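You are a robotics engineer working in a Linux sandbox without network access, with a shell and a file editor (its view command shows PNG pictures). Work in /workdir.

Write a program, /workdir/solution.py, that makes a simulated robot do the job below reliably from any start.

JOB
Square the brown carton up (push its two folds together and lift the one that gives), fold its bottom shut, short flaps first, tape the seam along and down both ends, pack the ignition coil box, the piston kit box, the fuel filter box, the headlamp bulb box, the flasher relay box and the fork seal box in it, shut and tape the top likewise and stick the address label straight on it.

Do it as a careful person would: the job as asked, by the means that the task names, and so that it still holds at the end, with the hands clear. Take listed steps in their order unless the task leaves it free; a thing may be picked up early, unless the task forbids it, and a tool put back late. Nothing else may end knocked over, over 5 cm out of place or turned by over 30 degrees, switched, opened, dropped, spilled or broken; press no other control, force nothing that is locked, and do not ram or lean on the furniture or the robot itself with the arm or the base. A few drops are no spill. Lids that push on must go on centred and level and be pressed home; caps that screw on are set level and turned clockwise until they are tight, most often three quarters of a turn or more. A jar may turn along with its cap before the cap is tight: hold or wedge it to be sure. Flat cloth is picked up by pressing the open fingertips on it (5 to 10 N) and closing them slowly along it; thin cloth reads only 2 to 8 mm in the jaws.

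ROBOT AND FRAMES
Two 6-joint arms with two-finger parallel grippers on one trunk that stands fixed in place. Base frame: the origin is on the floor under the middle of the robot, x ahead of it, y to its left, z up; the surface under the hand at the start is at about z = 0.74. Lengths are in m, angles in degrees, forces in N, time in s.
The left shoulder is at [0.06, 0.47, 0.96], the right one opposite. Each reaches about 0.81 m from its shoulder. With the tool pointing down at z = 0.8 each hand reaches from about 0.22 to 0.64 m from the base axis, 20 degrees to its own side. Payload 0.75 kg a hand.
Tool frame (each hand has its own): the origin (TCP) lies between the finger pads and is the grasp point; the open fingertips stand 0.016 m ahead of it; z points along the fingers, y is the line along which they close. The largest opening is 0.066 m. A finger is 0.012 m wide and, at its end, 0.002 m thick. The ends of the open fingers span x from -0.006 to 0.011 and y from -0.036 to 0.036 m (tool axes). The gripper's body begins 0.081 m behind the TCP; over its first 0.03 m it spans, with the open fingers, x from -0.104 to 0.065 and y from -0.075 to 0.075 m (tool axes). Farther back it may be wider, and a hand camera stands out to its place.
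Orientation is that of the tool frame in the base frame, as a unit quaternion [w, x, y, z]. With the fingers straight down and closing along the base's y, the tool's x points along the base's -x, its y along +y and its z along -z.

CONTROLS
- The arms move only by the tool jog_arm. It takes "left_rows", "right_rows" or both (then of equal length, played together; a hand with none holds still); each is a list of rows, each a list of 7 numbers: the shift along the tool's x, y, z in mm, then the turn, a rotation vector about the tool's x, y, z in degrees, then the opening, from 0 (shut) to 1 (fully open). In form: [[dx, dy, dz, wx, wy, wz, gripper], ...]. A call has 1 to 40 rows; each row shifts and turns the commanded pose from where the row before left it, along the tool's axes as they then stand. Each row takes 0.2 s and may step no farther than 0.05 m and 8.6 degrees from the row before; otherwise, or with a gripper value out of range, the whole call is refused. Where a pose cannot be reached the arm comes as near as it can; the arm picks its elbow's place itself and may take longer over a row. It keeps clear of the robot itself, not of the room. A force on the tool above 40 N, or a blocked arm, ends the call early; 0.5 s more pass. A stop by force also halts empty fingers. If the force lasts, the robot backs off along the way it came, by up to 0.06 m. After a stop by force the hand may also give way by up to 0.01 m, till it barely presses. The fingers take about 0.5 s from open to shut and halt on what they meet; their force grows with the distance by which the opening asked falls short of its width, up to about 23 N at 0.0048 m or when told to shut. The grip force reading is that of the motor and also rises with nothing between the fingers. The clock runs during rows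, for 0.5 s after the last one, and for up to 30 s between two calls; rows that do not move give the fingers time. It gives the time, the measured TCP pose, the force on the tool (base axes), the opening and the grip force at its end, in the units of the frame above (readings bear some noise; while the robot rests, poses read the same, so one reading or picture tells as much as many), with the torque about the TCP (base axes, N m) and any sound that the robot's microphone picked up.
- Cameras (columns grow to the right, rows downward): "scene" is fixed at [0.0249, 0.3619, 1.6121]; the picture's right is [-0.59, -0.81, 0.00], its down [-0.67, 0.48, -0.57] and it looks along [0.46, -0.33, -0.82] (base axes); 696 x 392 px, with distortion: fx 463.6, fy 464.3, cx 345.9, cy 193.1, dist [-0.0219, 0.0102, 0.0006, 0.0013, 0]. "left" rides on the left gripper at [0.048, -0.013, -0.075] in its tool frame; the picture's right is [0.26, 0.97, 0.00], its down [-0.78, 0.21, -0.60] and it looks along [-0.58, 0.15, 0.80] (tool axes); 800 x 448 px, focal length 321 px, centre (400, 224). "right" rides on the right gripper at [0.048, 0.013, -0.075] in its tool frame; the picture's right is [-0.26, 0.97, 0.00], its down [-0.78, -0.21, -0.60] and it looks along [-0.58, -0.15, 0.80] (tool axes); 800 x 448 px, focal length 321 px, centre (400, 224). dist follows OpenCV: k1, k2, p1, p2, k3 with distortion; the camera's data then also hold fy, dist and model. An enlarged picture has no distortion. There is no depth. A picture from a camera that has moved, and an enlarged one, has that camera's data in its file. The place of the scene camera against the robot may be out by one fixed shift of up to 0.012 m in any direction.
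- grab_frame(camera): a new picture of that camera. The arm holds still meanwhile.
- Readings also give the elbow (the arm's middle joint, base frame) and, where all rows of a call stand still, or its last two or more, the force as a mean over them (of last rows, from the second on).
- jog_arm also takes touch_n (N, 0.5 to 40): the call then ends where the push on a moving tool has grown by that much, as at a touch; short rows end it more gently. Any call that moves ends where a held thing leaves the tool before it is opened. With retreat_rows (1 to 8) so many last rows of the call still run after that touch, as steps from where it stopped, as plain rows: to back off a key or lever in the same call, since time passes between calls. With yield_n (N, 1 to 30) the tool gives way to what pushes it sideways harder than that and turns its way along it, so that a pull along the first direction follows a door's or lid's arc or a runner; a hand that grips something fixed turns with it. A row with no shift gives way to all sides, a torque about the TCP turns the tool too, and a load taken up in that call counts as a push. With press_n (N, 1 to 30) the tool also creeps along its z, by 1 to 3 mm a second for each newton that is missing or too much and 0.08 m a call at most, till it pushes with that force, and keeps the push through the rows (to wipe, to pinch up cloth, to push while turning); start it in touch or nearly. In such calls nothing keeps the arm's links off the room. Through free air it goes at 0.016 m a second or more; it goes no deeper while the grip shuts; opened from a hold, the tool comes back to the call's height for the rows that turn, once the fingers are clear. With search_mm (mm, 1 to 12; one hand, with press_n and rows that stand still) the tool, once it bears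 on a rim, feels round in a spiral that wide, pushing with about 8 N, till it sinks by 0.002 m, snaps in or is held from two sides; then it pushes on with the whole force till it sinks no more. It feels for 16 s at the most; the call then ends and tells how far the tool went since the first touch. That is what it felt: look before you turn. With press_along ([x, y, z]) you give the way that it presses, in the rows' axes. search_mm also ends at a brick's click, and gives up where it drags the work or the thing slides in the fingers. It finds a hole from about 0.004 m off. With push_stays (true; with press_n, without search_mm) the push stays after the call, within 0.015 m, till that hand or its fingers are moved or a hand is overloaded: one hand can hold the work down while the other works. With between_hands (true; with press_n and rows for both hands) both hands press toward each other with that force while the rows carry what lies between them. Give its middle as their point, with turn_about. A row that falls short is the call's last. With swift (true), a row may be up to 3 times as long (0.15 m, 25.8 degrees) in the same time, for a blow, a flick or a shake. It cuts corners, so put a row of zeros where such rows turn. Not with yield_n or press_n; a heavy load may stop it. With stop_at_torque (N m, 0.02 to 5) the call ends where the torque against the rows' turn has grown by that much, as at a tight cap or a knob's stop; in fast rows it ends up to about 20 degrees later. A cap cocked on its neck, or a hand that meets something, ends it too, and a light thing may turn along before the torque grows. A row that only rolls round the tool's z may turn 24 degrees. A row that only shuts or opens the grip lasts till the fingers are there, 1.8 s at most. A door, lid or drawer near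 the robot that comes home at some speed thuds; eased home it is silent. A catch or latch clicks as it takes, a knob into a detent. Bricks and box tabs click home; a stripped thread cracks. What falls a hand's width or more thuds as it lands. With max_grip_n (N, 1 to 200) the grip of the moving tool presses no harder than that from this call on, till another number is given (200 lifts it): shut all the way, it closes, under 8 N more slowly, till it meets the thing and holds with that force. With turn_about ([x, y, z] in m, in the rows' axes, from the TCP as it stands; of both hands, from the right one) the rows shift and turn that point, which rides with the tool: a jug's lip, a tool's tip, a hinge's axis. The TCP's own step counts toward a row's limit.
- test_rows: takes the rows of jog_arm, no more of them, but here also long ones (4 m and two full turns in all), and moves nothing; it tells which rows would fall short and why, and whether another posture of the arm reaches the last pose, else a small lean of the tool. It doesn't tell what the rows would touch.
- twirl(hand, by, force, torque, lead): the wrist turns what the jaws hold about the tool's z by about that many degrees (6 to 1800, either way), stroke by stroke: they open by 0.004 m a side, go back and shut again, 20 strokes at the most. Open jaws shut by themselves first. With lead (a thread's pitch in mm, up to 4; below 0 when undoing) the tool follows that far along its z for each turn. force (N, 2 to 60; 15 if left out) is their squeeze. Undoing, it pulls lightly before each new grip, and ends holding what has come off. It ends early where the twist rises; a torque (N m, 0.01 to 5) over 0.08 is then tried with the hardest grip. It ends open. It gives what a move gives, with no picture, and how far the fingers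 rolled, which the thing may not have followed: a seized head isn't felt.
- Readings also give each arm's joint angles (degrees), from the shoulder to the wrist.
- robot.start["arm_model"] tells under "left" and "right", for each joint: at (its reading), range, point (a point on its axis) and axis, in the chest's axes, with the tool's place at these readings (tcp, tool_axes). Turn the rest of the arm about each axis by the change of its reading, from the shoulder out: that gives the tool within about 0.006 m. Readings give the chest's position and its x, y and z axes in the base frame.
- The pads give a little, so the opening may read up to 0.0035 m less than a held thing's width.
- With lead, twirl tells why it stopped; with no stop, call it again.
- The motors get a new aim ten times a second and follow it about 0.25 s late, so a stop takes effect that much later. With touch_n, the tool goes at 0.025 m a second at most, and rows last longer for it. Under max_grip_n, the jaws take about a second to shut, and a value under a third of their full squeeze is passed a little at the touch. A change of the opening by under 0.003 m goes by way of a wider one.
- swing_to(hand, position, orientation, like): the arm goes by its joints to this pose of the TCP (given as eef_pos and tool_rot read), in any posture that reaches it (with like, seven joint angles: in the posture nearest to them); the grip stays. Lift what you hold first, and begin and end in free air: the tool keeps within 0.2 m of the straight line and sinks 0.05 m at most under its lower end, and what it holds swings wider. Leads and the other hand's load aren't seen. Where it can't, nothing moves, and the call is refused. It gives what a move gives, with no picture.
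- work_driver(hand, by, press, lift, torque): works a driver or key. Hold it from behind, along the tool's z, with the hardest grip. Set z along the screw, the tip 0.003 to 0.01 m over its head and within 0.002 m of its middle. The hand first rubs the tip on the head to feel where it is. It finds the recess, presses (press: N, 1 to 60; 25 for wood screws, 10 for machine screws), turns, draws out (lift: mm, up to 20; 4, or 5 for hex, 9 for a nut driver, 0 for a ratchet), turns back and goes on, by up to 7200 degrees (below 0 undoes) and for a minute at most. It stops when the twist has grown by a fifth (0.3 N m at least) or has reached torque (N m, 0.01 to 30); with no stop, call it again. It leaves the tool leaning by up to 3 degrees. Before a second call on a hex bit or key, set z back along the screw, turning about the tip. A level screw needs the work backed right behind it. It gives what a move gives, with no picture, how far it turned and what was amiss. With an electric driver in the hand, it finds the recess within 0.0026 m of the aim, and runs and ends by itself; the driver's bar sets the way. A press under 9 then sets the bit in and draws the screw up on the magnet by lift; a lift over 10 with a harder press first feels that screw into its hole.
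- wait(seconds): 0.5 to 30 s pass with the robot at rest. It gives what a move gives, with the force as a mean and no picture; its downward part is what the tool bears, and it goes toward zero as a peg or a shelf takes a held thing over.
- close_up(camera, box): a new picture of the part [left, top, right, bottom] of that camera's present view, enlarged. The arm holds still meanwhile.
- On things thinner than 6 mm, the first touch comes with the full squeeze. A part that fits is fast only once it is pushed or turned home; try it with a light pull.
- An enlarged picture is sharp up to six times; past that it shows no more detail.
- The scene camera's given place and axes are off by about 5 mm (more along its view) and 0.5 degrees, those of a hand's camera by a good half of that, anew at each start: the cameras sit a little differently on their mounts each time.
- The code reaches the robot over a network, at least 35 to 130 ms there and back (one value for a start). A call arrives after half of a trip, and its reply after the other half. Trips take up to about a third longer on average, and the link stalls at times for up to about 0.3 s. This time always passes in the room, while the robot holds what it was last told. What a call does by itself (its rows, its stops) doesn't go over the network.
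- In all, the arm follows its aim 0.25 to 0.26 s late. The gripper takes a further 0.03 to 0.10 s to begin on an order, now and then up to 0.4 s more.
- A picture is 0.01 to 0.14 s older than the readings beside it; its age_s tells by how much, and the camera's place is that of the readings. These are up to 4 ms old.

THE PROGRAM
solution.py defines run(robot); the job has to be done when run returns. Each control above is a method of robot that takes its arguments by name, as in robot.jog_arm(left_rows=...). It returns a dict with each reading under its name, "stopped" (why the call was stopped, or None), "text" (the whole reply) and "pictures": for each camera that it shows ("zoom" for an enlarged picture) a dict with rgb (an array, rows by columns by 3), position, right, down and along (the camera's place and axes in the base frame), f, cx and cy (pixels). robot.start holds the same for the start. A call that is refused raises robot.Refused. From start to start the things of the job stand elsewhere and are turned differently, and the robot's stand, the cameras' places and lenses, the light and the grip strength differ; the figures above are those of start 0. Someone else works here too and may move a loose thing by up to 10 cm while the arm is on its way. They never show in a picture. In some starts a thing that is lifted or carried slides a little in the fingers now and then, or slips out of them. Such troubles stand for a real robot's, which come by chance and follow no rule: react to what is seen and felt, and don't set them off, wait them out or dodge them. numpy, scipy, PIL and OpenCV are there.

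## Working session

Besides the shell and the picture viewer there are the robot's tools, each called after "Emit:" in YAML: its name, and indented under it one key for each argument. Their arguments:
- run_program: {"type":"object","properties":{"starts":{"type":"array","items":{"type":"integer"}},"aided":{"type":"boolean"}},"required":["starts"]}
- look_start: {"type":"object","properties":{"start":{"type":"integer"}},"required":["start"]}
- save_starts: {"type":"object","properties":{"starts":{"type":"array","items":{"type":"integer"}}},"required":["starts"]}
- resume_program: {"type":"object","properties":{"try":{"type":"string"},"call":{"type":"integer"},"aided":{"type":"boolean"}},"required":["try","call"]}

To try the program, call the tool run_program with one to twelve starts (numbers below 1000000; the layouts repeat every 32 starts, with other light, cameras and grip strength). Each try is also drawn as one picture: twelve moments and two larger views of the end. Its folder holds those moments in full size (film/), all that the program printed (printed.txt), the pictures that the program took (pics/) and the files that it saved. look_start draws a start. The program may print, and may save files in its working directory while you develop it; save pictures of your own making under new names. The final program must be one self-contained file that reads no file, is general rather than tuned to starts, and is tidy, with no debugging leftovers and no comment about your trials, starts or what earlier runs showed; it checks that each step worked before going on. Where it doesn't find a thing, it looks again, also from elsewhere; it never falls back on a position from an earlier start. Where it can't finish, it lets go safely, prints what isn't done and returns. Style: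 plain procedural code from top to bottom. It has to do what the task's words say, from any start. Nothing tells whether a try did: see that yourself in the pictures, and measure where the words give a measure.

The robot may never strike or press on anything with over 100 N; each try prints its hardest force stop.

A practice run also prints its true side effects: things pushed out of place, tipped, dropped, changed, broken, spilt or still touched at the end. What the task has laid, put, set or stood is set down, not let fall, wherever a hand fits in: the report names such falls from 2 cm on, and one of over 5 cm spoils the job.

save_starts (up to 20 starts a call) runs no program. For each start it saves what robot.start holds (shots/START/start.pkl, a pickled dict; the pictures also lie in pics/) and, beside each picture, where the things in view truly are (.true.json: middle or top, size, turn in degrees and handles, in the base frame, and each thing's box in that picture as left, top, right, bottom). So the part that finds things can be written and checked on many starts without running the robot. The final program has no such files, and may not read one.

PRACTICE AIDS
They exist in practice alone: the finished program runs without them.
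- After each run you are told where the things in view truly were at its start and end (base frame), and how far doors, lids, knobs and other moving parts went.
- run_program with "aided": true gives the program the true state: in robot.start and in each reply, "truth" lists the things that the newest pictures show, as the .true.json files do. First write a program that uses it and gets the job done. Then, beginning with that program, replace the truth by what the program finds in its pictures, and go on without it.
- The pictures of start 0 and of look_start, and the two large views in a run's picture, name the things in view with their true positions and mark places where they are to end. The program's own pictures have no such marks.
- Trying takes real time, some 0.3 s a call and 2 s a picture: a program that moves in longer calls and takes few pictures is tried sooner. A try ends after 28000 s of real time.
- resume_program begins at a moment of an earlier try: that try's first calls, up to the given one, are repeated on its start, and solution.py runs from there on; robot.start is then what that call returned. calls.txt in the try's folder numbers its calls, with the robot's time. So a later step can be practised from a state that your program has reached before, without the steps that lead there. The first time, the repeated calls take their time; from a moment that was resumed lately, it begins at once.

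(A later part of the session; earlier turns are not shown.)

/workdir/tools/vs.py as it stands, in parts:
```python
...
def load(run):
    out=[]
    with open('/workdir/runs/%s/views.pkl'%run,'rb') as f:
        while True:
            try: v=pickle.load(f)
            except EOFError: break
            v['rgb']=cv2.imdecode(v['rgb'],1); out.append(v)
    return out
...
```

Emit:
run_program:
  starts: [48,49,50,51,52,53,54,55]

```text
start 48: the program ran to its end; ended at 1429 s after 740 calls; force stops 0; side effects: none; picture: runs/097_start48/film.png
truly, at the start (base frame, m): brown carton middle [0.396, -0.008, 0.742], turned 2.0 degrees; ignition coil box middle [0.569, 0.333, 0.764], turned -90.0 degrees; brown carton inside top [0.397, -0.052, 0.818], turned 2.0 degrees; piston kit box middle [0.383, 0.352, 0.765], turned -88.0 degrees; fuel filter box middle [0.475, 0.346, 0.762], turned -95.0 degrees; headlamp bulb box middle [0.471, 0.236, 0.763], turned -89.0 degrees; flasher relay box middle [0.566, 0.223, 0.763], turned -96.0 degrees; fork seal box middle [0.379, 0.246, 0.756], turned -94.0 degrees; address label middle [0.51, -0.483, 0.815], turned -69.0 degrees; brown carton left top flap middle [0.357, 0.076, 0.748], turned to 0.0 degrees (shut 90.0, open 0.0); brown carton front top flap middle [0.392, 0.081, 0.742], turned to 0.0 degrees (shut 90.0, open 0.0); order tray middle [0.473, 0.291, 0.746], turned -92.0 degrees; brown carton back top flap middle [0.542, 0.087, 0.751], turned to 0.0 degrees (shut 90.0, open 0.0); brown carton left wall middle [0.36, -0.009, 0.748], turned to 2.0 degrees (shut 90.0, open 0.0); brown carton left bottom flap middle [0.364, -0.094, 0.748], turned to 0.0 degrees (shut 90.0, open 0.0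); brown carton right top flap middle [0.577, 0.084, 0.744], turned to -0.0 degrees (shut 90.0, open 0.0)
truly, at the end (base frame, m): brown carton middle [0.438, 0.014, 0.792], turned -36.0 degrees; address label middle [0.373, -0.067, 0.849], turned -128.0 degrees; red tape gun middle [0.446, -0.326, 0.769], turned 4.0 degrees; brown carton back top flap middle [0.374, -0.083, 0.846], turned to 86.0 degrees (shut 90.0, open 0.0); brown carton back wall middle [0.351, -0.113, 0.792], turned to 92.1 degrees (shut 90.0, open 0.0); order tray middle [0.473, 0.291, 0.746], turned -92.0 degrees; label feeder middle [0.534, -0.473, 0.777], turned -69.0 degrees; new pad pin middle [0.537, 0.508, 0.766], turned 35.0 degrees; brown carton right wall middle [0.485, -0.116, 0.792], turned to 87.9 degrees (shut 90.0, open 0.0); brown carton left top flap middle [0.336, -0.005, 0.839], turned to 89.6 degrees (shut 90.0, open 0.0); brown carton back bottom flap middle [0.374, -0.083, 0.742], turned to 90.0 degrees (shut 90.0, open 0.0); brown carton front top flap middle [0.415, -0.017, 0.845], turned to 87.2 degrees (shut 90.0, open 0.0); brown carton left wall middle [0.304, 0.016, 0.792], turned to 87.9 degrees (shut 90.0, open 0.0); new brake pad middle [0.6, 0.485, 0.783], turned -90.0 degrees; pad holder middle [0.575, 0.51, 0.753], turned -90.0 degrees; new brake pad middle [0.6, 0.535, 0.783], turned -90.0 degrees
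truly, parts that move: brown carton left top flap turns from 90 (shut) to 0 (open) degrees: 0 at the start, -0.2 to 127.7 on the way, 89.6 at the end; brown carton front top flap turns from 90 (shut) to 0 (open) degrees: 0 at the start, -2.3 to 90.3 on the way, 87.2 at the end; brown carton back top flap turns from 90 (shut) to 0 (open) degrees: 0 at the start, -1.7 to 86.7 on the way, 86 at the end; brown carton left wall turns from 90 (shut) to 0 (open) degrees: 2 at the start, 2 to 135 on the way, 87.9 at the end; brown carton left bottom flap turns from 90 (shut) to 0 (open) degrees: 0 at the start, 0 to 132.8 on the way, 89.7 at the end; brown carton right top flap turns from 90 (shut) to 0 (open) degrees: -0 at the start, -0.2 to 129.8 on the way, 89.6 at the end; brown carton front bottom flap turns from 90 (shut) to 0 (open) degrees: 0 at the start, -1.7 to 90.5 on the way, 90 at the end; brown carton back wall turns from 90 (shut) to 0 (open) degrees: 178 at the start, 45 to 178 on the way, 92.1 at the end
The carton is packed, taped and labelled.

start 49: the program ran to its end; ended at 1311 s after 670 calls; force stops 0; side effects: none; picture: runs/097_start49/film.png
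truly, at the start (base frame, m): brown carton middle [0.46, 0.05, 0.742], turned -90.0 degrees; ignition coil box middle [0.329, 0.421, 0.764], turned 1.0 degrees; brown carton inside top [0.415, 0.05, 0.818], turned -90.0 degrees; piston kit box middle [0.312, 0.234, 0.765], turned 3.0 degrees; fuel filter box middle [0.317, 0.326, 0.762], turned -4.0 degrees; headlamp bulb box middle [0.427, 0.324, 0.763], turned 2.0 degrees; flasher relay box middle [0.439, 0.419, 0.763], turned -5.0 degrees; fork seal box middle [0.418, 0.232, 0.756], turned -3.0 degrees; address label middle [0.411, -0.466, 0.815], turned -88.0 degrees; rusty pad pin middle [0.583, 0.654, 0.921], turned -105.0 degrees; new pad pin middle [0.537, 0.508, 0.766], turned 35.0 degrees; order tray middle [0.372, 0.325, 0.746], turned -1.0 degrees; worn brake pad middle [0.583, 0.653, 0.907], turned -105.0 degrees; brown carton back bottom flap middle [0.371, -0.1, 0.751], turned to 0.0 degrees (shut 90.0, open 0.0); new brake pad middle [0.6, 0.485, 0.783], turned -90.0 degrees; brown carton front bottom flap middle [0.371, 0.05, 0.742], turned to 0.0 degrees (shut 90.0, open 0.0)
truly, at the end (base frame, m): brown carton middle [0.423, 0.017, 0.792], turned -34.0 degrees; address label middle [0.362, -0.071, 0.845], turned -125.0 degrees; order tray middle [0.371, 0.332, 0.746], turned 0.0 degrees; label feeder middle [0.437, -0.465, 0.777], turned -88.0 degrees; brown carton back wall middle [0.342, -0.114, 0.792], turned to 92.1 degrees (shut 90.0, open 0.0); red tape gun middle [0.463, -0.279, 0.769], turned -7.0 degrees; brown carton back top flap middle [0.363, -0.082, 0.843], turned to 90.0 degrees (shut 90.0, open 0.0); new pad pin middle [0.537, 0.508, 0.766], turned 35.0 degrees; brown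 carton left top flap middle [0.322, -0.006, 0.839], turned to 90.0 degrees (shut 90.0, open 0.0); brown carton back bottom flap middle [0.363, -0.082, 0.742], turned to 90.0 degrees (shut 90.0, open 0.0); brown carton front top flap middle [0.402, -0.015, 0.843], turned to 90.3 degrees (shut 90.0, open 0.0); brown carton left wall middle [0.289, 0.014, 0.792], turned to 87.9 degrees (shut 90.0, open 0.0); rusty pad pin middle [0.583, 0.654, 0.921], turned -105.0 degrees; new brake pad middle [0.6, 0.485, 0.783], turned -90.0 degrees; pad holder middle [0.575, 0.51, 0.753], turned -90.0 degrees; worn brake pad middle [0.583, 0.653, 0.907], turned -105.0 degrees
truly, parts that move: brown carton back bottom flap turns from 90 (shut) to 0 (open) degrees: 0 at the start, -1.7 to 90.3 on the way, 90 at the end; brown carton front bottom flap turns from 90 (shut) to 0 (open) degrees: 0 at the start, -1.1 to 90.5 on the way, 90 at the end; brown carton left bottom flap turns from 90 (shut) to 0 (open) degrees: 0 at the start, 0 to 134.2 on the way, 89.7 at the end; brown carton left wall turns from 90 (shut) to 0 (open) degrees: 2 at the start, 2 to 135 on the way, 87.9 at the end; brown carton left top flap turns from 90 (shut) to 0 (open) degrees: 0 at the start, 0 to 131.1 on the way, 90 at the end; brown carton back wall turns from 90 (shut) to 0 (open) degrees: 178 at the start, 45 to 178 on the way, 92.1 at the end; brown carton back top flap turns from 90 (shut) to 0 (open) degrees: 0 at the start, -1.5 to 90.3 on the way, 90 at the end; brown carton front top flap turns from 90 (shut) to 0 (open) degrees: 0 at the start, -1.7 to 90.5 on the way, 90.3 at the end
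The carton is packed, taped and labelled.

start 50: the program ran to its end; ended at 1322 s after 667 calls; force stops 0; side effects: none; picture: runs/097_start50/film.png
truly, at the start (base frame, m): brown carton middle [0.46, 0.05, 0.742], turned -90.0 degrees; ignition coil box middle [0.513, 0.343, 0.764], turned -88.0 degrees; piston kit box middle [0.326, 0.355, 0.765], turned -86.0 degrees; fuel filter box middle [0.418, 0.352, 0.762], turned -93.0 degrees; headlamp bulb box middle [0.418, 0.242, 0.763], turned -87.0 degrees; flasher relay box middle [0.513, 0.233, 0.763], turned -94.0 degrees; fork seal box middle [0.326, 0.249, 0.756], turned -92.0 degrees; address label middle [0.434, -0.483, 0.815], turned -72.0 degrees; brown carton back bottom flap middle [0.371, -0.1, 0.751], turned to 0.0 degrees (shut 90.0, open 0.0); brown carton front bottom flap middle [0.371, 0.05, 0.742], turned to 0.0 degrees (shut 90.0, open 0.0); brown carton back wall middle [0.46, -0.1, 0.751], turned to 178.0 degrees (shut 90.0, open 0.0); brown carton left bottom flap middle [0.375, 0.085, 0.748], turned to 0.0 degrees (shut 90.0, open 0.0); brown carton left wall middle [0.46, 0.085, 0.748], turned to 2.0 degrees (shut 90.0, open 0.0); order tray middle [0.418, 0.297, 0.746], turned -90.0 degrees; brown carton back top flap middle [0.549, -0.1, 0.751], turned to 0.0 degrees (shut 90.0, open 0.0); brown carton front top flap middle [0.549, 0.05, 0.742], turned to 0.0 degrees (shut 90.0, open 0.0)
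truly, at the end (base frame, m): brown carton middle [0.432, 0.009, 0.792], turned -36.0 degrees; address label middle [0.366, -0.077, 0.845], turned -128.0 degrees; order tray middle [0.418, 0.298, 0.746], turned -90.0 degrees; label feeder middle [0.459, -0.476, 0.777], turned -72.0 degrees; red tape gun middle [0.445, -0.274, 0.769], turned -8.0 degrees; brown carton back top flap middle [0.369, -0.088, 0.843], turned to 90.0 degrees (shut 90.0, open 0.0); brown carton back wall middle [0.346, -0.119, 0.792], turned to 92.6 degrees (shut 90.0, open 0.0); brown carton right wall middle [0.479, -0.121, 0.792], turned to 87.4 degrees (shut 90.0, open 0.0); new pad pin middle [0.537, 0.508, 0.766], turned 35.0 degrees; brown carton front top flap middle [0.409, -0.022, 0.843], turned to 90.3 degrees (shut 90.0, open 0.0); brown carton left wall middle [0.299, 0.011, 0.792], turned to 87.4 degrees (shut 90.0, open 0.0); rusty pad pin middle [0.583, 0.654, 0.921], turned -105.0 degrees; new brake pad middle [0.6, 0.485, 0.783], turned -90.0 degrees; pad holder middle [0.575, 0.51, 0.753], turned -90.0 degrees
truly, parts that move: brown carton back bottom flap turns from 90 (shut) to 0 (open) degrees: 0 at the start, -1.7 to 90.3 on the way, 90 at the end; brown carton front bottom flap turns from 90 (shut) to 0 (open) degrees: 0 at the start, -0.5 to 90.3 on the way, 90 at the end; brown carton back wall turns from 90 (shut) to 0 (open) degrees: 178 at the start, 45.6 to 178 on the way, 92.6 at the end; brown carton left bottom flap turns from 90 (shut) to 0 (open) degrees: 0 at the start, 0 to 131.5 on the way, 89.7 at the end; brown carton left wall turns from 90 (shut) to 0 (open) degrees: 2 at the start, 2 to 134.4 on the way, 87.4 at the end; brown carton back top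 flap turns from 90 (shut) to 0 (open) degrees: 0 at the start, -1.5 to 90.3 on the way, 90 at the end; brown carton front top flap turns from 90 (shut) to 0 (open) degrees: 0 at the start, -1.6 to 90.3 on the way, 90.3 at the end; brown carton left top flap turns from 90 (shut) to 0 (open) degrees: 0 at the start, 0 to 126.3 on the way, 89.9 at the end
The carton is packed, taped and labelled.

start 51: the program ran to its end; ended at 1318 s after 675 calls; force stops 1, the hardest at 40 N; side effects: none; picture: runs/097_start51/film.png
truly, at the start (base frame, m): brown carton middle [0.456, 0.054, 0.742], turned -88.0 degrees; ignition coil box middle [0.51, 0.365, 0.764], turned -83.0 degrees; brown carton inside top [0.411, 0.053, 0.818], turned -88.0 degrees; piston kit box middle [0.323, 0.363, 0.765], turned -81.0 degrees; fuel filter box middle [0.415, 0.367, 0.762], turned -88.0 degrees; headlamp bulb box middle [0.423, 0.258, 0.763], turned -82.0 degrees; flasher relay box middle [0.519, 0.255, 0.763], turned -89.0 degrees; fork seal box middle [0.331, 0.257, 0.756], turned -87.0 degrees; address label middle [0.463, -0.464, 0.815], turned -96.0 degrees; order tray middle [0.419, 0.313, 0.746], turned -85.0 degrees; brown carton front bottom flap middle [0.367, 0.051, 0.742], turned to 0.0 degrees (shut 90.0, open 0.0); brown carton back bottom flap middle [0.372, -0.098, 0.751], turned to 0.0 degrees (shut 90.0, open 0.0); brown carton left bottom flap middle [0.37, 0.087, 0.748], turned to 0.0 degrees (shut 90.0, open 0.0); brown carton back wall middle [0.461, -0.095, 0.751], turned to 178.0 degrees (shut 90.0, open 0.0); brown carton left wall middle [0.455, 0.089, 0.748], turned to 2.0 degrees (shut 90.0, open 0.0); new pad pin middle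 [0.537, 0.508, 0.766], turned 35.0 degrees
truly, at the end (base frame, m): brown carton middle [0.434, 0.012, 0.792], turned -36.0 degrees; address label middle [0.366, -0.072, 0.845], turned -127.0 degrees; order tray middle [0.419, 0.313, 0.746], turned -85.0 degrees; red tape gun middle [0.444, -0.282, 0.769], turned -3.0 degrees; brown carton back top flap middle [0.37, -0.084, 0.843], turned to 90.0 degrees (shut 90.0, open 0.0); brown carton back wall middle [0.348, -0.115, 0.792], turned to 91.9 degrees (shut 90.0, open 0.0); label feeder middle [0.489, -0.467, 0.777], turned -96.0 degrees; new pad pin middle [0.537, 0.508, 0.766], turned 35.0 degrees; brown carton right wall middle [0.481, -0.117, 0.792], turned to 88.1 degrees (shut 90.0, open 0.0); brown carton back bottom flap middle [0.37, -0.084, 0.742], turned to 90.0 degrees (shut 90.0, open 0.0); brown carton front top flap middle [0.412, -0.019, 0.843], turned to 90.2 degrees (shut 90.0, open 0.0); brown carton left wall middle [0.3, 0.015, 0.792], turned to 88.1 degrees (shut 90.0, open 0.0); rusty pad pin middle [0.583, 0.654, 0.921], turned -105.0 degrees; new brake pad middle [0.6, 0.485, 0.783], turned -90.0 degrees; pad holder middle [0.575, 0.51, 0.753], turned -90.0 degrees; worn brake pad middle [0.583, 0.653, 0.907], turned -105.0 degrees
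truly, parts that move: brown carton front bottom flap turns from 90 (shut) to 0 (open) degrees: 0 at the start, -0.2 to 90.4 on the way, 90 at the end; brown carton back bottom flap turns from 90 (shut) to 0 (open) degrees: 0 at the start, -1.7 to 90.3 on the way, 90 at the end; brown carton left bottom flap turns from 90 (shut) to 0 (open) degrees: 0 at the start, 0 to 132.8 on the way, 89.7 at the end; brown carton back wall turns from 90 (shut) to 0 (open) degrees: 178 at the start, 45.6 to 178 on the way, 91.9 at the end; brown carton left wall turns from 90 (shut) to 0 (open) degrees: 2 at the start, 2 to 89.9 on the way, 88.1 at the end; brown carton left top flap turns from 90 (shut) to 0 (open) degrees: 0 at the start, 0 to 131.1 on the way, 89.8 at the end; brown carton front top flap turns from 90 (shut) to 0 (open) degrees: 0 at the start, -1.7 to 90.3 on the way, 90.2 at the end; brown carton back top flap turns from 90 (shut) to 0 (open) degrees: 0 at the start, -1.5 to 90.3 on the way, 90 at the end
The carton is packed, taped and labelled.

start 52: the program ran to its end; ended at 1295 s after 666 calls; force stops 0; side effects: none; picture: runs/097_start52/film.png
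truly, at the start (base frame, m): brown carton middle [0.46, 0.05, 0.742], turned -90.0 degrees; ignition coil box middle [0.528, 0.337, 0.764], turned -88.0 degrees; brown carton inside top [0.415, 0.05, 0.818], turned -90.0 degrees; piston kit box middle [0.341, 0.352, 0.765], turned -86.0 degrees; fuel filter box middle [0.433, 0.348, 0.762], turned -93.0 degrees; headlamp bulb box middle [0.432, 0.238, 0.763], turned -87.0 degrees; flasher relay box middle [0.527, 0.227, 0.763], turned -94.0 degrees; fork seal box middle [0.34, 0.246, 0.756], turned -92.0 degrees; address label middle [0.546, -0.477, 0.815], turned -81.0 degrees; order tray middle [0.432, 0.293, 0.746], turned -90.0 degrees; new pad pin middle [0.537, 0.508, 0.766], turned 35.0 degrees; new brake pad middle [0.6, 0.485, 0.783], turned -90.0 degrees; brown carton back bottom flap middle [0.371, -0.1, 0.751], turned to 0.0 degrees (shut 90.0, open 0.0); rusty pad pin middle [0.583, 0.654, 0.921], turned -105.0 degrees; brown carton front bottom flap middle [0.371, 0.05, 0.742], turned to 0.0 degrees (shut 90.0, open 0.0); pad holder middle [0.575, 0.51, 0.753], turned -90.0 degrees
truly, at the end (base frame, m): brown carton middle [0.436, 0.012, 0.792], turned -36.0 degrees; address label middle [0.37, -0.076, 0.845], turned -127.0 degrees; order tray middle [0.432, 0.299, 0.746], turned -90.0 degrees; red tape gun middle [0.446, -0.288, 0.769], turned -14.0 degrees; brown carton back wall middle [0.352, -0.117, 0.792], turned to 92.5 degrees (shut 90.0, open 0.0); brown carton back top flap middle [0.374, -0.086, 0.843], turned to 90.0 degrees (shut 90.0, open 0.0); brown carton right top flap middle [0.453, -0.097, 0.839], turned to 90.0 degrees (shut 90.0, open 0.0); new pad pin middle [0.537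, 0.508, 0.766], turned 35.0 degrees; brown carton right wall middle [0.485, -0.118, 0.792], turned to 87.5 degrees (shut 90.0, open 0.0); label feeder middle [0.572, -0.473, 0.777], turned -81.0 degrees; brown carton left top flap middle [0.335, -0.008, 0.839], turned to 89.9 degrees (shut 90.0, open 0.0); brown carton front top flap middle [0.414, -0.019, 0.843], turned to 90.3 degrees (shut 90.0, open 0.0); brown carton left wall middle [0.303, 0.013, 0.792], turned to 87.5 degrees (shut 90.0, open 0.0); rusty pad pin middle [0.583, 0.654, 0.921], turned -105.0 degrees; new brake pad middle [0.6, 0.485, 0.783], turned -90.0 degrees; pad holder middle [0.575, 0.51, 0.753], turned -90.0 degrees
truly, parts that move: brown carton back bottom flap turns from 90 (shut) to 0 (open) degrees: 0 at the start, -1.7 to 90.3 on the way, 90 at the end; brown carton front bottom flap turns from 90 (shut) to 0 (open) degrees: 0 at the start, -0.7 to 90.5 on the way, 90 at the end; brown carton left bottom flap turns from 90 (shut) to 0 (open) degrees: 0 at the start, 0 to 134.2 on the way, 89.7 at the end; brown carton left wall turns from 90 (shut) to 0 (open) degrees: 2 at the start, 2 to 90 on the way, 87.5 at the end; brown carton left top flap turns from 90 (shut) to 0 (open) degrees: 0 at the start, 0 to 127 on the way, 89.9 at the end; brown carton back wall turns from 90 (shut) to 0 (open) degrees: 178 at the start, 45.4 to 178 on the way, 92.5 at the end; brown carton front top flap turns from 90 (shut) to 0 (open) degrees: 0 at the start, -1.8 to 90.3 on the way, 90.3 at the end; brown carton back top flap turns from 90 (shut) to 0 (open) degrees: 0 at the start, -1.7 to 90.3 on the way, 90 at the end
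The carton is packed, taped and labelled.

start 53: the program ran to its end; ended at 1320 s after 667 calls; force stops 0; side effects: none; picture: runs/097_start53/film.png
truly, at the start (base frame, m): brown carton middle [0.472, 0.051, 0.742], turned -89.0 degrees; ignition coil box middle [0.563, 0.338, 0.764], turned -88.0 degrees; brown carton inside top [0.427, 0.05, 0.818], turned -89.0 degrees; piston kit box middle [0.376, 0.351, 0.765], turned -86.0 degrees; fuel filter box middle [0.468, 0.348, 0.762], turned -93.0 degrees; headlamp bulb box middle [0.469, 0.238, 0.763], turned -87.0 degrees; flasher relay box middle [0.564, 0.228, 0.763], turned -94.0 degrees; fork seal box middle [0.377, 0.245, 0.756], turned -92.0 degrees; address label middle [0.456, -0.475, 0.815], turned -81.0 degrees; order tray middle [0.469, 0.293, 0.746], turned -90.0 degrees; brown carton back bottom flap middle [0.385, -0.101, 0.751], turned to 0.0 degrees (shut 90.0, open 0.0); new pad pin middle [0.537, 0.508, 0.766], turned 35.0 degrees; brown carton front bottom flap middle [0.383, 0.049, 0.742], turned to 0.0 degrees (shut 90.0, open 0.0); brown carton left bottom flap middle [0.386, 0.084, 0.748], turned to 0.0 degrees (shut 90.0, open 0.0); new brake pad middle [0.6, 0.485, 0.783], turned -90.0 degrees; brown carton back wall middle [0.474, -0.099, 0.751], turned to 178.0 degrees (shut 90.0, open 0.0)
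truly, at the end (base frame, m): brown carton middle [0.446, 0.012, 0.792], turned -36.0 degrees; address label middle [0.384, -0.071, 0.845], turned -126.0 degrees; red tape gun middle [0.429, -0.306, 0.769], turned 5.0 degrees; label feeder middle [0.482, -0.471, 0.777], turned -81.0 degrees; order tray middle [0.468, 0.298, 0.746], turned -89.0 degrees; brown carton back wall middle [0.361, -0.116, 0.792], turned to 92.2 degrees (shut 90.0, open 0.0); brown carton back top flap middle [0.383, -0.085, 0.843], turned to 90.0 degrees (shut 90.0, open 0.0); brown carton right top flap middle [0.463, -0.096, 0.839], turned to 90.0 degrees (shut 90.0, open 0.0); new pad pin middle [0.537, 0.508, 0.766], turned 35.0 degrees; brown carton left top flap middle [0.344, -0.007, 0.839], turned to 89.9 degrees (shut 90.0, open 0.0); brown carton front top flap middle [0.424, -0.019, 0.843], turned to 90.3 degrees (shut 90.0, open 0.0); brown carton left wall middle [0.313, 0.014, 0.792], turned to 87.8 degrees (shut 90.0, open 0.0); new brake pad middle [0.6, 0.485, 0.783], turned -90.0 degrees; pad holder middle [0.575, 0.51, 0.753], turned -90.0 degrees; new brake pad middle [0.6, 0.535, 0.783], turned -90.0 degrees
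truly, parts that move: brown carton back bottom flap turns from 90 (shut) to 0 (open) degrees: 0 at the start, -2 to 90.3 on the way, 90 at the end; brown carton front bottom flap turns from 90 (shut) to 0 (open) degrees: 0 at the start, -0.9 to 90.5 on the way, 90 at the end; brown carton left bottom flap turns from 90 (shut) to 0 (open) degrees: 0 at the start, 0 to 134.5 on the way, 89.7 at the end; brown carton back wall turns from 90 (shut) to 0 (open) degrees: 178 at the start, 45 to 178 on the way, 92.2 at the end; brown carton left wall turns from 90 (shut) to 0 (open) degrees: 2 at the start, 2 to 90.9 on the way, 87.8 at the end; brown carton left top flap turns from 90 (shut) to 0 (open) degrees: 0 at the start, 0 to 129 on the way, 89.9 at the end; brown carton front top flap turns from 90 (shut) to 0 (open) degrees: 0 at the start, -2 to 90.5 on the way, 90.3 at the end; brown carton back top flap turns from 90 (shut) to 0 (open) degrees: 0 at the start, -1.3 to 90.3 on the way, 90 at the end
The carton is packed, taped and labelled.

start 54: the program ran to its end; ended at 1320 s after 664 calls; force stops 0; side effects: none; picture: runs/097_start54/film.png
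truly, at the start (base frame, m): brown carton middle [0.396, 0.053, 0.742], turned -86.0 degrees; ignition coil box middle [0.528, 0.352, 0.764], turned -86.0 degrees; brown carton inside top [0.351, 0.05, 0.818], turned -86.0 degrees; piston kit box middle [0.341, 0.359, 0.765], turned -84.0 degrees; fuel filter box middle [0.433, 0.359, 0.762], turned -91.0 degrees; headlamp bulb box middle [0.436, 0.249, 0.763], turned -85.0 degrees; flasher relay box middle [0.531, 0.242, 0.763], turned -92.0 degrees; fork seal box middle [0.344, 0.253, 0.756], turned -90.0 degrees; address label middle [0.396, -0.482, 0.815], turned -76.0 degrees; brown carton back bottom flap middle [0.316, -0.102, 0.751], turned to 0.0 degrees (shut 90.0, open 0.0); brown carton back wall middle [0.405, -0.097, 0.751], turned to 178.0 degrees (shut 90.0, open 0.0); order tray middle [0.435, 0.304, 0.746], turned -88.0 degrees; brown carton front bottom flap middle [0.307, 0.047, 0.742], turned to 0.0 degrees (shut 90.0, open 0.0); brown carton back top flap middle [0.494, -0.091, 0.751], turned to 0.0 degrees (shut 90.0, open 0.0); brown carton left bottom flap middle [0.309, 0.083, 0.748], turned to 0.0 degrees (shut 90.0, open 0.0); brown carton left wall middle [0.394, 0.088, 0.748], turned to 2.0 degrees (shut 90.0, open 0.0)
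truly, at the end (base frame, m): brown carton middle [0.427, 0.017, 0.792], turned -32.0 degrees; address label middle [0.368, -0.073, 0.845], turned -123.0 degrees; label feeder middle [0.421, -0.476, 0.777], turned -76.0 degrees; red tape gun middle [0.419, -0.294, 0.769], turned -2.0 degrees; order tray middle [0.435, 0.305, 0.746], turned -88.0 degrees; brown carton back wall middle [0.345, -0.113, 0.792], turned to 90.1 degrees (shut 90.0, open 0.0); brown carton back top flap middle [0.365, -0.081, 0.843], turned to 90.1 degrees (shut 90.0, open 0.0); new pad pin middle [0.487, 0.508, 0.766], turned 35.0 degrees; brown carton right top flap middle [0.448, -0.088, 0.839], turned to 89.9 degrees (shut 90.0, open 0.0); brown carton right wall middle [0.48, -0.108, 0.792], turned to 89.9 degrees (shut 90.0, open 0.0); brown carton left top flap middle [0.324, -0.009, 0.839], turned to 89.9 degrees (shut 90.0, open 0.0); rusty pad pin middle [0.533, 0.654, 0.921], turned -105.0 degrees; new brake pad middle [0.55, 0.485, 0.783], turned -90.0 degrees; brown carton front top flap middle [0.407, -0.016, 0.843], turned to 90.2 degrees (shut 90.0, open 0.0); pad holder middle [0.525, 0.51, 0.753], turned -90.0 degrees; worn brake pad middle [0.533, 0.653, 0.907], turned -105.0 degrees
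truly, parts that move: brown carton back bottom flap turns from 90 (shut) to 0 (open) degrees: 0 at the start, -1.7 to 90.3 on the way, 90 at the end; brown carton back wall turns from 90 (shut) to 0 (open) degrees: 178 at the start, 45.1 to 178 on the way, 90.1 at the end; brown carton front bottom flap turns from 90 (shut) to 0 (open) degrees: 0 at the start, -1.4 to 90.3 on the way, 90 at the end; brown carton back top flap turns from 90 (shut) to 0 (open) degrees: 0 at the start, -1.4 to 90.3 on the way, 90.1 at the end; brown carton left bottom flap turns from 90 (shut) to 0 (open) degrees: 0 at the start, 0 to 133.8 on the way, 89.7 at the end; brown carton left wall turns from 90 (shut) to 0 (open) degrees: 2 at the start, 2 to 134.9 on the way, 89.9 at the end; brown carton left top flap turns from 90 (shut) to 0 (open) degrees: 0 at the start, 0 to 125.9 on the way, 89.9 at the end; brown carton front top flap turns from 90 (shut) to 0 (open) degrees: 0 at the start, -2.9 to 90.3 on the way, 90.2 at the end
The carton is packed, taped and labelled.

start 55: the program ran to its end; ended at 1296 s after 669 calls; force stops 0; side effects: none; picture: runs/097_start55/film.png
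truly, at the start (base frame, m): brown carton middle [0.46, 0.05, 0.742], turned -90.0 degrees; ignition coil box middle [0.554, 0.356, 0.764], turned -83.0 degrees; brown carton inside top [0.415, 0.05, 0.818], turned -90.0 degrees; piston kit box middle [0.366, 0.354, 0.765], turned -81.0 degrees; fuel filter box middle [0.458, 0.359, 0.762], turned -88.0 degrees; headlamp bulb box middle [0.467, 0.249, 0.763], turned -82.0 degrees; flasher relay box middle [0.562, 0.247, 0.763], turned -89.0 degrees; fork seal box middle [0.375, 0.249, 0.756], turned -87.0 degrees; address label middle [0.493, -0.481, 0.815], turned -85.0 degrees; order tray middle [0.462, 0.304, 0.746], turned -85.0 degrees; new pad pin middle [0.537, 0.508, 0.766], turned 35.0 degrees; brown carton back bottom flap middle [0.371, -0.1, 0.751], turned to 0.0 degrees (shut 90.0, open 0.0); new brake pad middle [0.6, 0.485, 0.783], turned -90.0 degrees; brown carton back wall middle [0.46, -0.1, 0.751], turned to 178.0 degrees (shut 90.0, open 0.0); brown carton front bottom flap middle [0.371, 0.05, 0.742], turned to 0.0 degrees (shut 90.0, open 0.0); pad holder middle [0.575, 0.51, 0.753], turned -90.0 degrees
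truly, at the end (base frame, m): brown carton middle [0.431, 0.014, 0.792], turned -35.0 degrees; address label middle [0.369, -0.07, 0.845], turned -126.0 degrees; red tape gun middle [0.438, -0.286, 0.769], turned -15.0 degrees; brown carton back top flap middle [0.37, -0.084, 0.843], turned to 90.0 degrees (shut 90.0, open 0.0); brown carton back wall middle [0.347, -0.115, 0.792], turned to 92.6 degrees (shut 90.0, open 0.0); order tray middle [0.462, 0.304, 0.746], turned -85.0 degrees; brown carton right top flap middle [0.448, -0.094, 0.839], turned to 89.9 degrees (shut 90.0, open 0.0); label feeder middle [0.519, -0.479, 0.777], turned -85.0 degrees; new pad pin middle [0.537, 0.508, 0.766], turned 35.0 degrees; brown carton right wall middle [0.48, -0.115, 0.792], turned to 87.4 degrees (shut 90.0, open 0.0); brown carton left top flap middle [0.33, -0.007, 0.839], turned to 89.9 degrees (shut 90.0, open 0.0); brown carton front top flap middle [0.409, -0.017, 0.843], turned to 90.3 degrees (shut 90.0, open 0.0); brown carton left wall middle [0.298, 0.014, 0.792], turned to 87.4 degrees (shut 90.0, open 0.0); new brake pad middle [0.6, 0.485, 0.783], turned -90.0 degrees; pad holder middle [0.575, 0.51, 0.753], turned -90.0 degrees; new brake pad middle [0.6, 0.535, 0.783], turned -90.0 degrees
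truly, parts that move: brown carton back bottom flap turns from 90 (shut) to 0 (open) degrees: 0 at the start, -1.9 to 90.3 on the way, 90 at the end; brown carton back wall turns from 90 (shut) to 0 (open) degrees: 178 at the start, 45 to 178 on the way, 92.6 at the end; brown carton front bottom flap turns from 90 (shut) to 0 (open) degrees: 0 at the start, -0.2 to 90.4 on the way, 90 at the end; brown carton left bottom flap turns from 90 (shut) to 0 (open) degrees: 0 at the start, 0 to 133.7 on the way, 89.7 at the end; brown carton left wall turns from 90 (shut) to 0 (open) degrees: 2 at the start, 2 to 91 on the way, 87.4 at the end; brown carton left top flap turns from 90 (shut) to 0 (open) degrees: 0 at the start, 0 to 126.8 on the way, 89.9 at the end; brown carton front top flap turns from 90 (shut) to 0 (open) degrees: 0 at the start, -1.5 to 90.4 on the way, 90.3 at the end; brown carton back top flap turns from 90 (shut) to 0 (open) degrees: 0 at the start, -1.3 to 90.3 on the way, 90 at the end
The carton is packed, taped and labelled.
```

View /workdir/runs/097_start48/film.png

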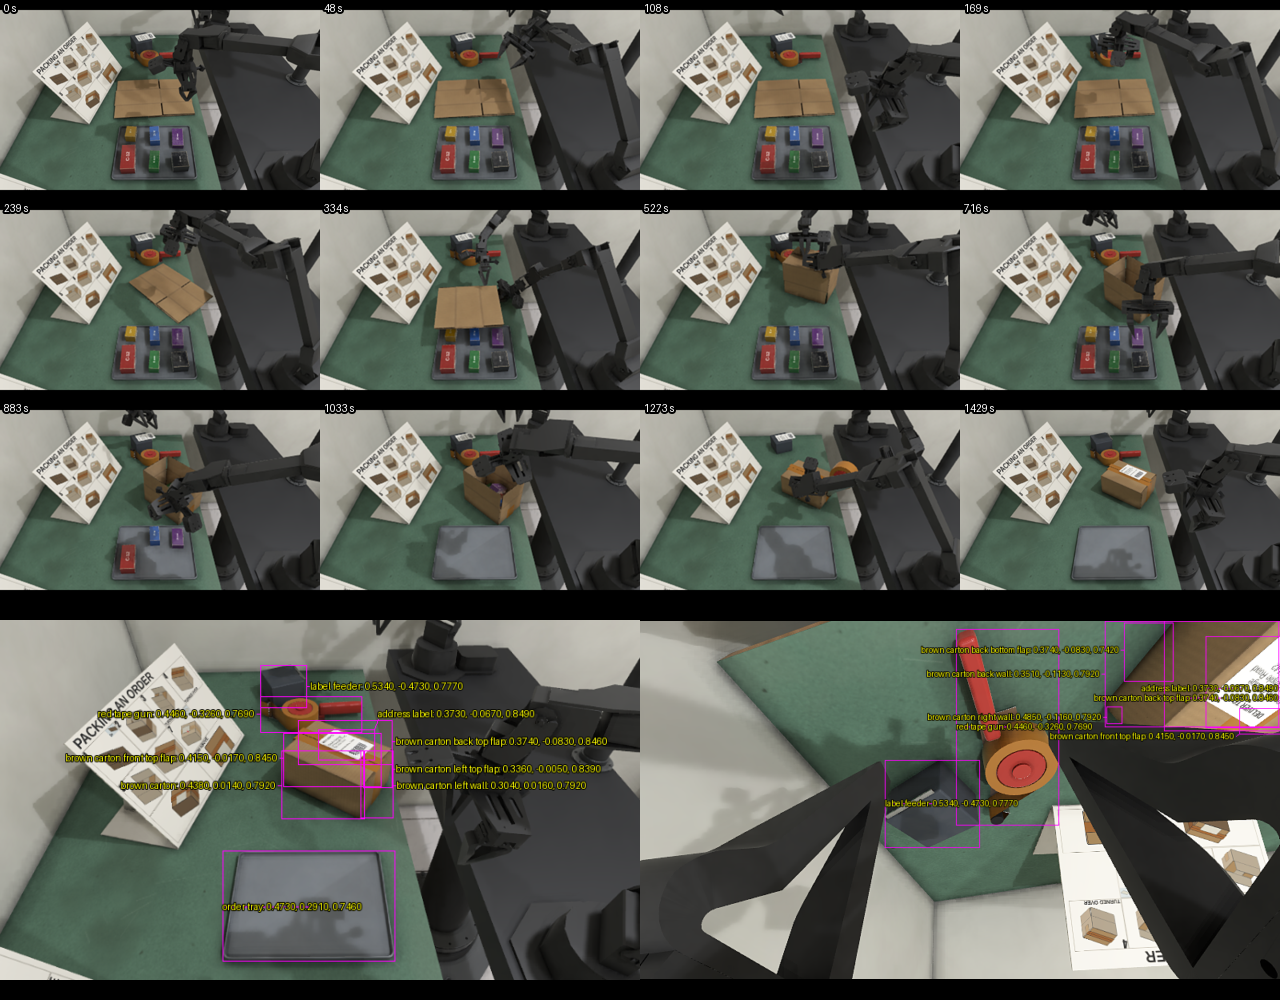

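```bash
cd /workdir; ls runs/097_start48/pics/*.png | wc -l; ls runs/097_start48/pics/*.png | sed 's/.*\///' | tr '\n' ' '; ls runs/097_start48/film; cat runs/097_start48/printed.txt; python3 -c "
from PIL import Image; print(Image.open('runs/097_start48/film.png').size)"
```

```text
118
000_left.png 000_right.png 000_scene.png 007_left.png 011_left.png 015_left.png 018_left.png 022_left.png 026_left.png 030_left.png 033_left.png 037_left.png 040_left.png 044_left.png 048_left.png 054_right.png 058_right.png 062_right.png 065_right.png 069_right.png 073_right.png 077_right.png 080_right.png 083_right.png 087_right.png 090_right.png 094_right.png 100_left.png 103_left.png 116_left.png 119_left.png 132_left.png 135_left.png 148_left.png 151_left.png 163_left.png 166_left.png 179_left.png 182_left.png 221_left.png 224_right.png 236_left.png 239_right.png 253_left.png 256_right.png 275_left.png 278_right.png 295_left.png 298_right.png 331_right.png 334_right.png 337_right.png 341_right.png 351_left.png 392_left.png 395_right.png 408_left.png 411_right.png 414_right.png 417_right.png 421_left.png 425_left.png 430_left.png 439_left.png 442_right.png 445_right.png 448_left.png 453_left.png 458_left.png 468_left.png 471_right.png 474_right.png 477_left.png 482_left.png 487_left.png 495_left.png 498_right.png 501_right.png 504_left.png 509_left.png 514_left.png 522_left.png 525_right.png 529_right.png 532_left.png 537_left.png 542_left.png 550_left.png 554_right.png 557_right.png 560_left.png 564_left.png 569_left.png 577_left.png 580_left.png 584_right.png 593_left.png 596_right.png 614_left.png 617_right.png 633_left.png 636_right.png 668_right.png 671_right.png 674_right.png 678_right.png 688_left.png 727_left.png 730_right.png 734_right.png 737_right.png 749_right.png 777_right.png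 780_right.png 783_right.png 787_right.png 791_left.png 794_left.png 00_0s.png
01_48s.png
02_108s.png
03_169s.png
04_239s.png
05_334s.png
06_522s.png
07_716s.png
08_883s.png
09_1033s.png
10_1273s.png
11_1429s.png
The carton is packed, taped and labelled.
(1280, 1000)
```

```bash
cd /workdir && P=runs/097_start48/pics; python3 /tmp/v.py 3 $P/550_left.png $P/577_left.png $P/636_right.png $P/668_right.png $P/671_right.png $P/688_left.png $P/727_left.png $P/730_right.png $P/734_right.png $P/783_right.png $P/787_right.png $P/780_right.png; cat /tmp/v.py
```

```text
from PIL import Image
import sys
fs=sys.argv[2:]; cols=int(sys.argv[1])
ims=[Image.open(f).convert('RGB') for f in fs]
w=max(i.width for i in ims); h=max(i.height for i in ims)
s=Image.new('RGB',(w*cols,h*((len(ims)+cols-1)//cols)))
for k,i in enumerate(ims): s.paste(i,((k%cols)*w,(k//cols)*h))
s.save('/workdir/view/a.png')
```

View /workdir/view/a.png

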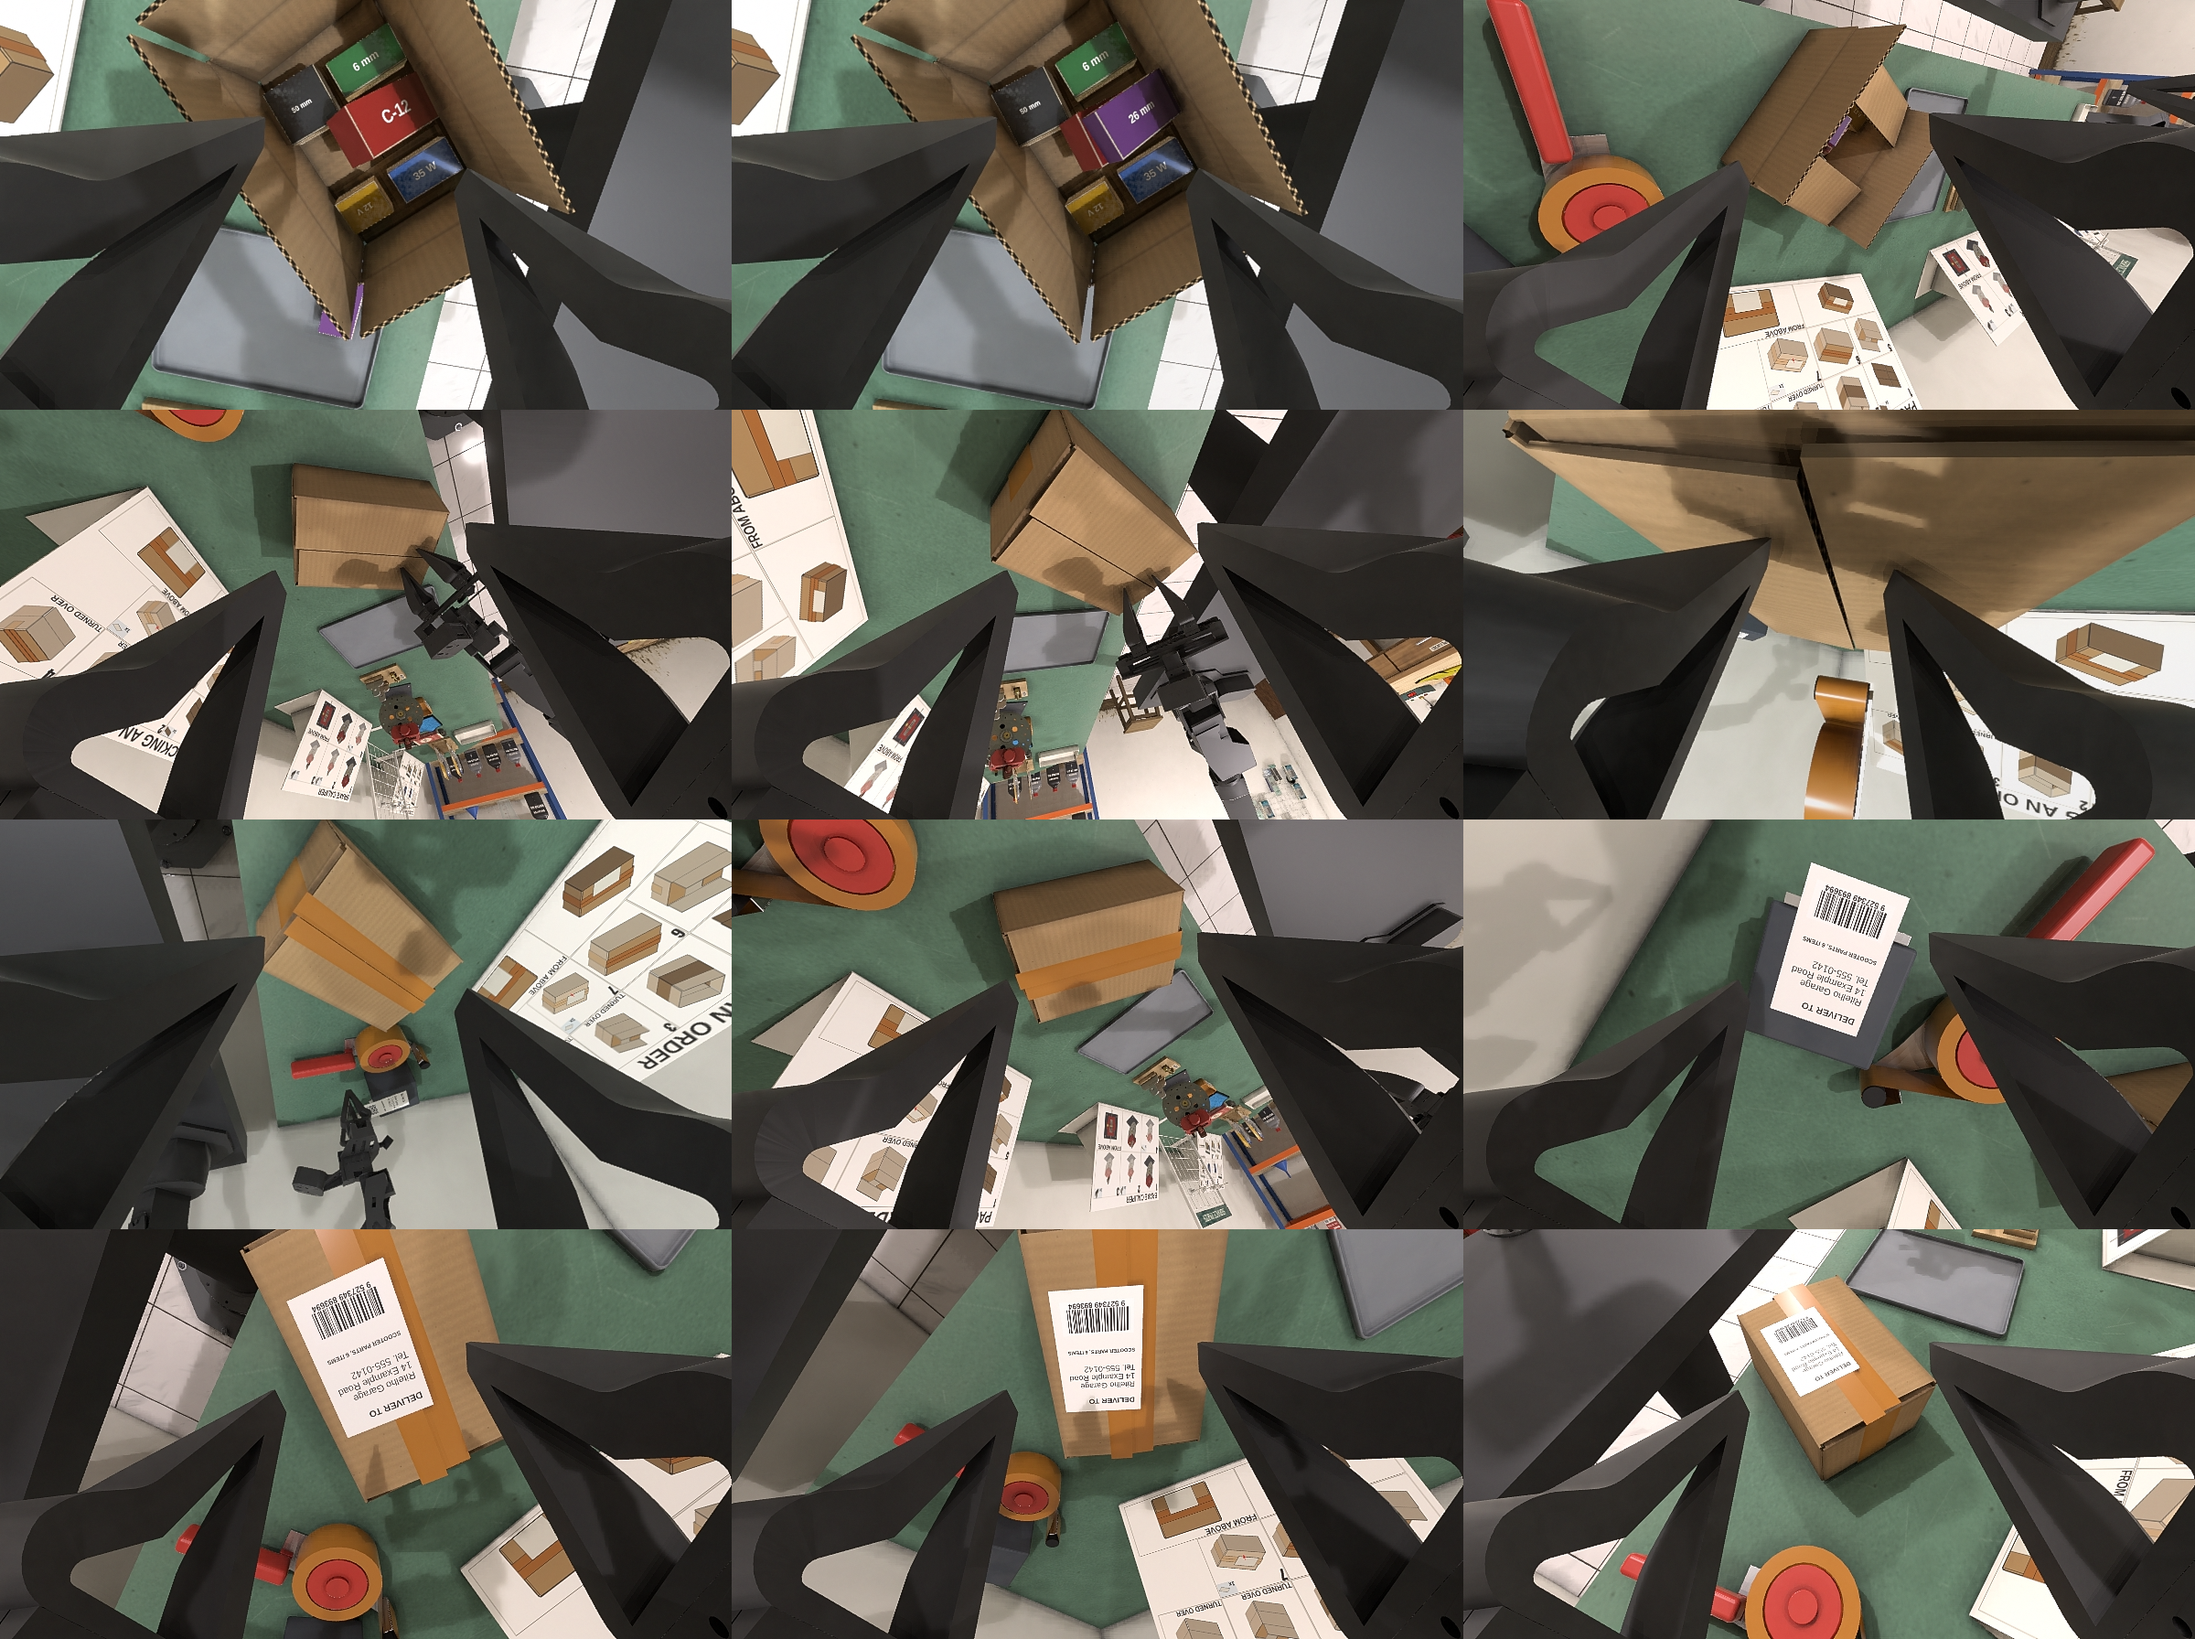

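```bash
cd /workdir && cat > /tmp/chk.py <<'E'
import sys,glob,json,numpy as np
from PIL import Image, ImageDraw
rows=[]
for d in sys.argv[1:]:
    fs=sorted(glob.glob(d+'/pics/*.png'))[3:]
    J=[json.load(open(f[:-4]+'.json')) for f in fs]
    pos=[np.array(j['position']) for j in J]; al=[np.array(j['along']) for j in J]
    def hit(k,z): return pos[k]+al[k]*(z-pos[k][2])/al[k][2]
    inside=[k for k,f in enumerate(fs) if 'left' in f and al[k][2]<-0.97 and abs(hit(k,0.79)[1]-0.02)<0.06 and abs(pos[k][2]-1.085)<0.02 and k>55]
    pairs=[k for k in range(len(fs)-1) if 'left' in fs[k] and 'right' in fs[k+1] and abs(pos[k][1]-pos[k+1][1]-0.44)<0.05 and k>30]
    first=inside[0]
    bottom=[k for k in pairs if k<first][-2]
    top=pairs[-1]
    rights=[k for k,f in enumerate(fs) if 'right' in f]
    sel=[bottom,bottom+1,inside[-1],top,top+1,rights[-2]]
    row=Image.new('RGB',(400*6,400))
    for i,k in enumerate(sel):
        im=Image.open(fs[k]).convert('RGB').crop((176,0,624,448)).resize((400,400)); ImageDraw.Draw(im).text((4,4),d[-2:]+' '+fs[k].split('/')[-1],fill=(255,255,0)); row.paste(im,(400*i,0))
    rows.append(row)
s=Image.new('RGB',(2400,400*len(rows)))
for i,r in enumerate(rows): s.paste(r,(0,400*i))
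s.save('/workdir/view/a.png')
E
python3 /tmp/chk.py runs/097_start{48,49,50,51}; cp view/a.png view/b.png; python3 /tmp/chk.py runs/097_start{52,53,54,55}
```

```text
Traceback (most recent call last):
  File "/tmp/chk.py", line 11, in <module>
    first=inside[0]
          ~~~~~~^^^
IndexError: list index out of range
Traceback (most recent call last):
  File "/tmp/chk.py", line 11, in <module>
    first=inside[0]
          ~~~~~~^^^
IndexError: list index out of range
```

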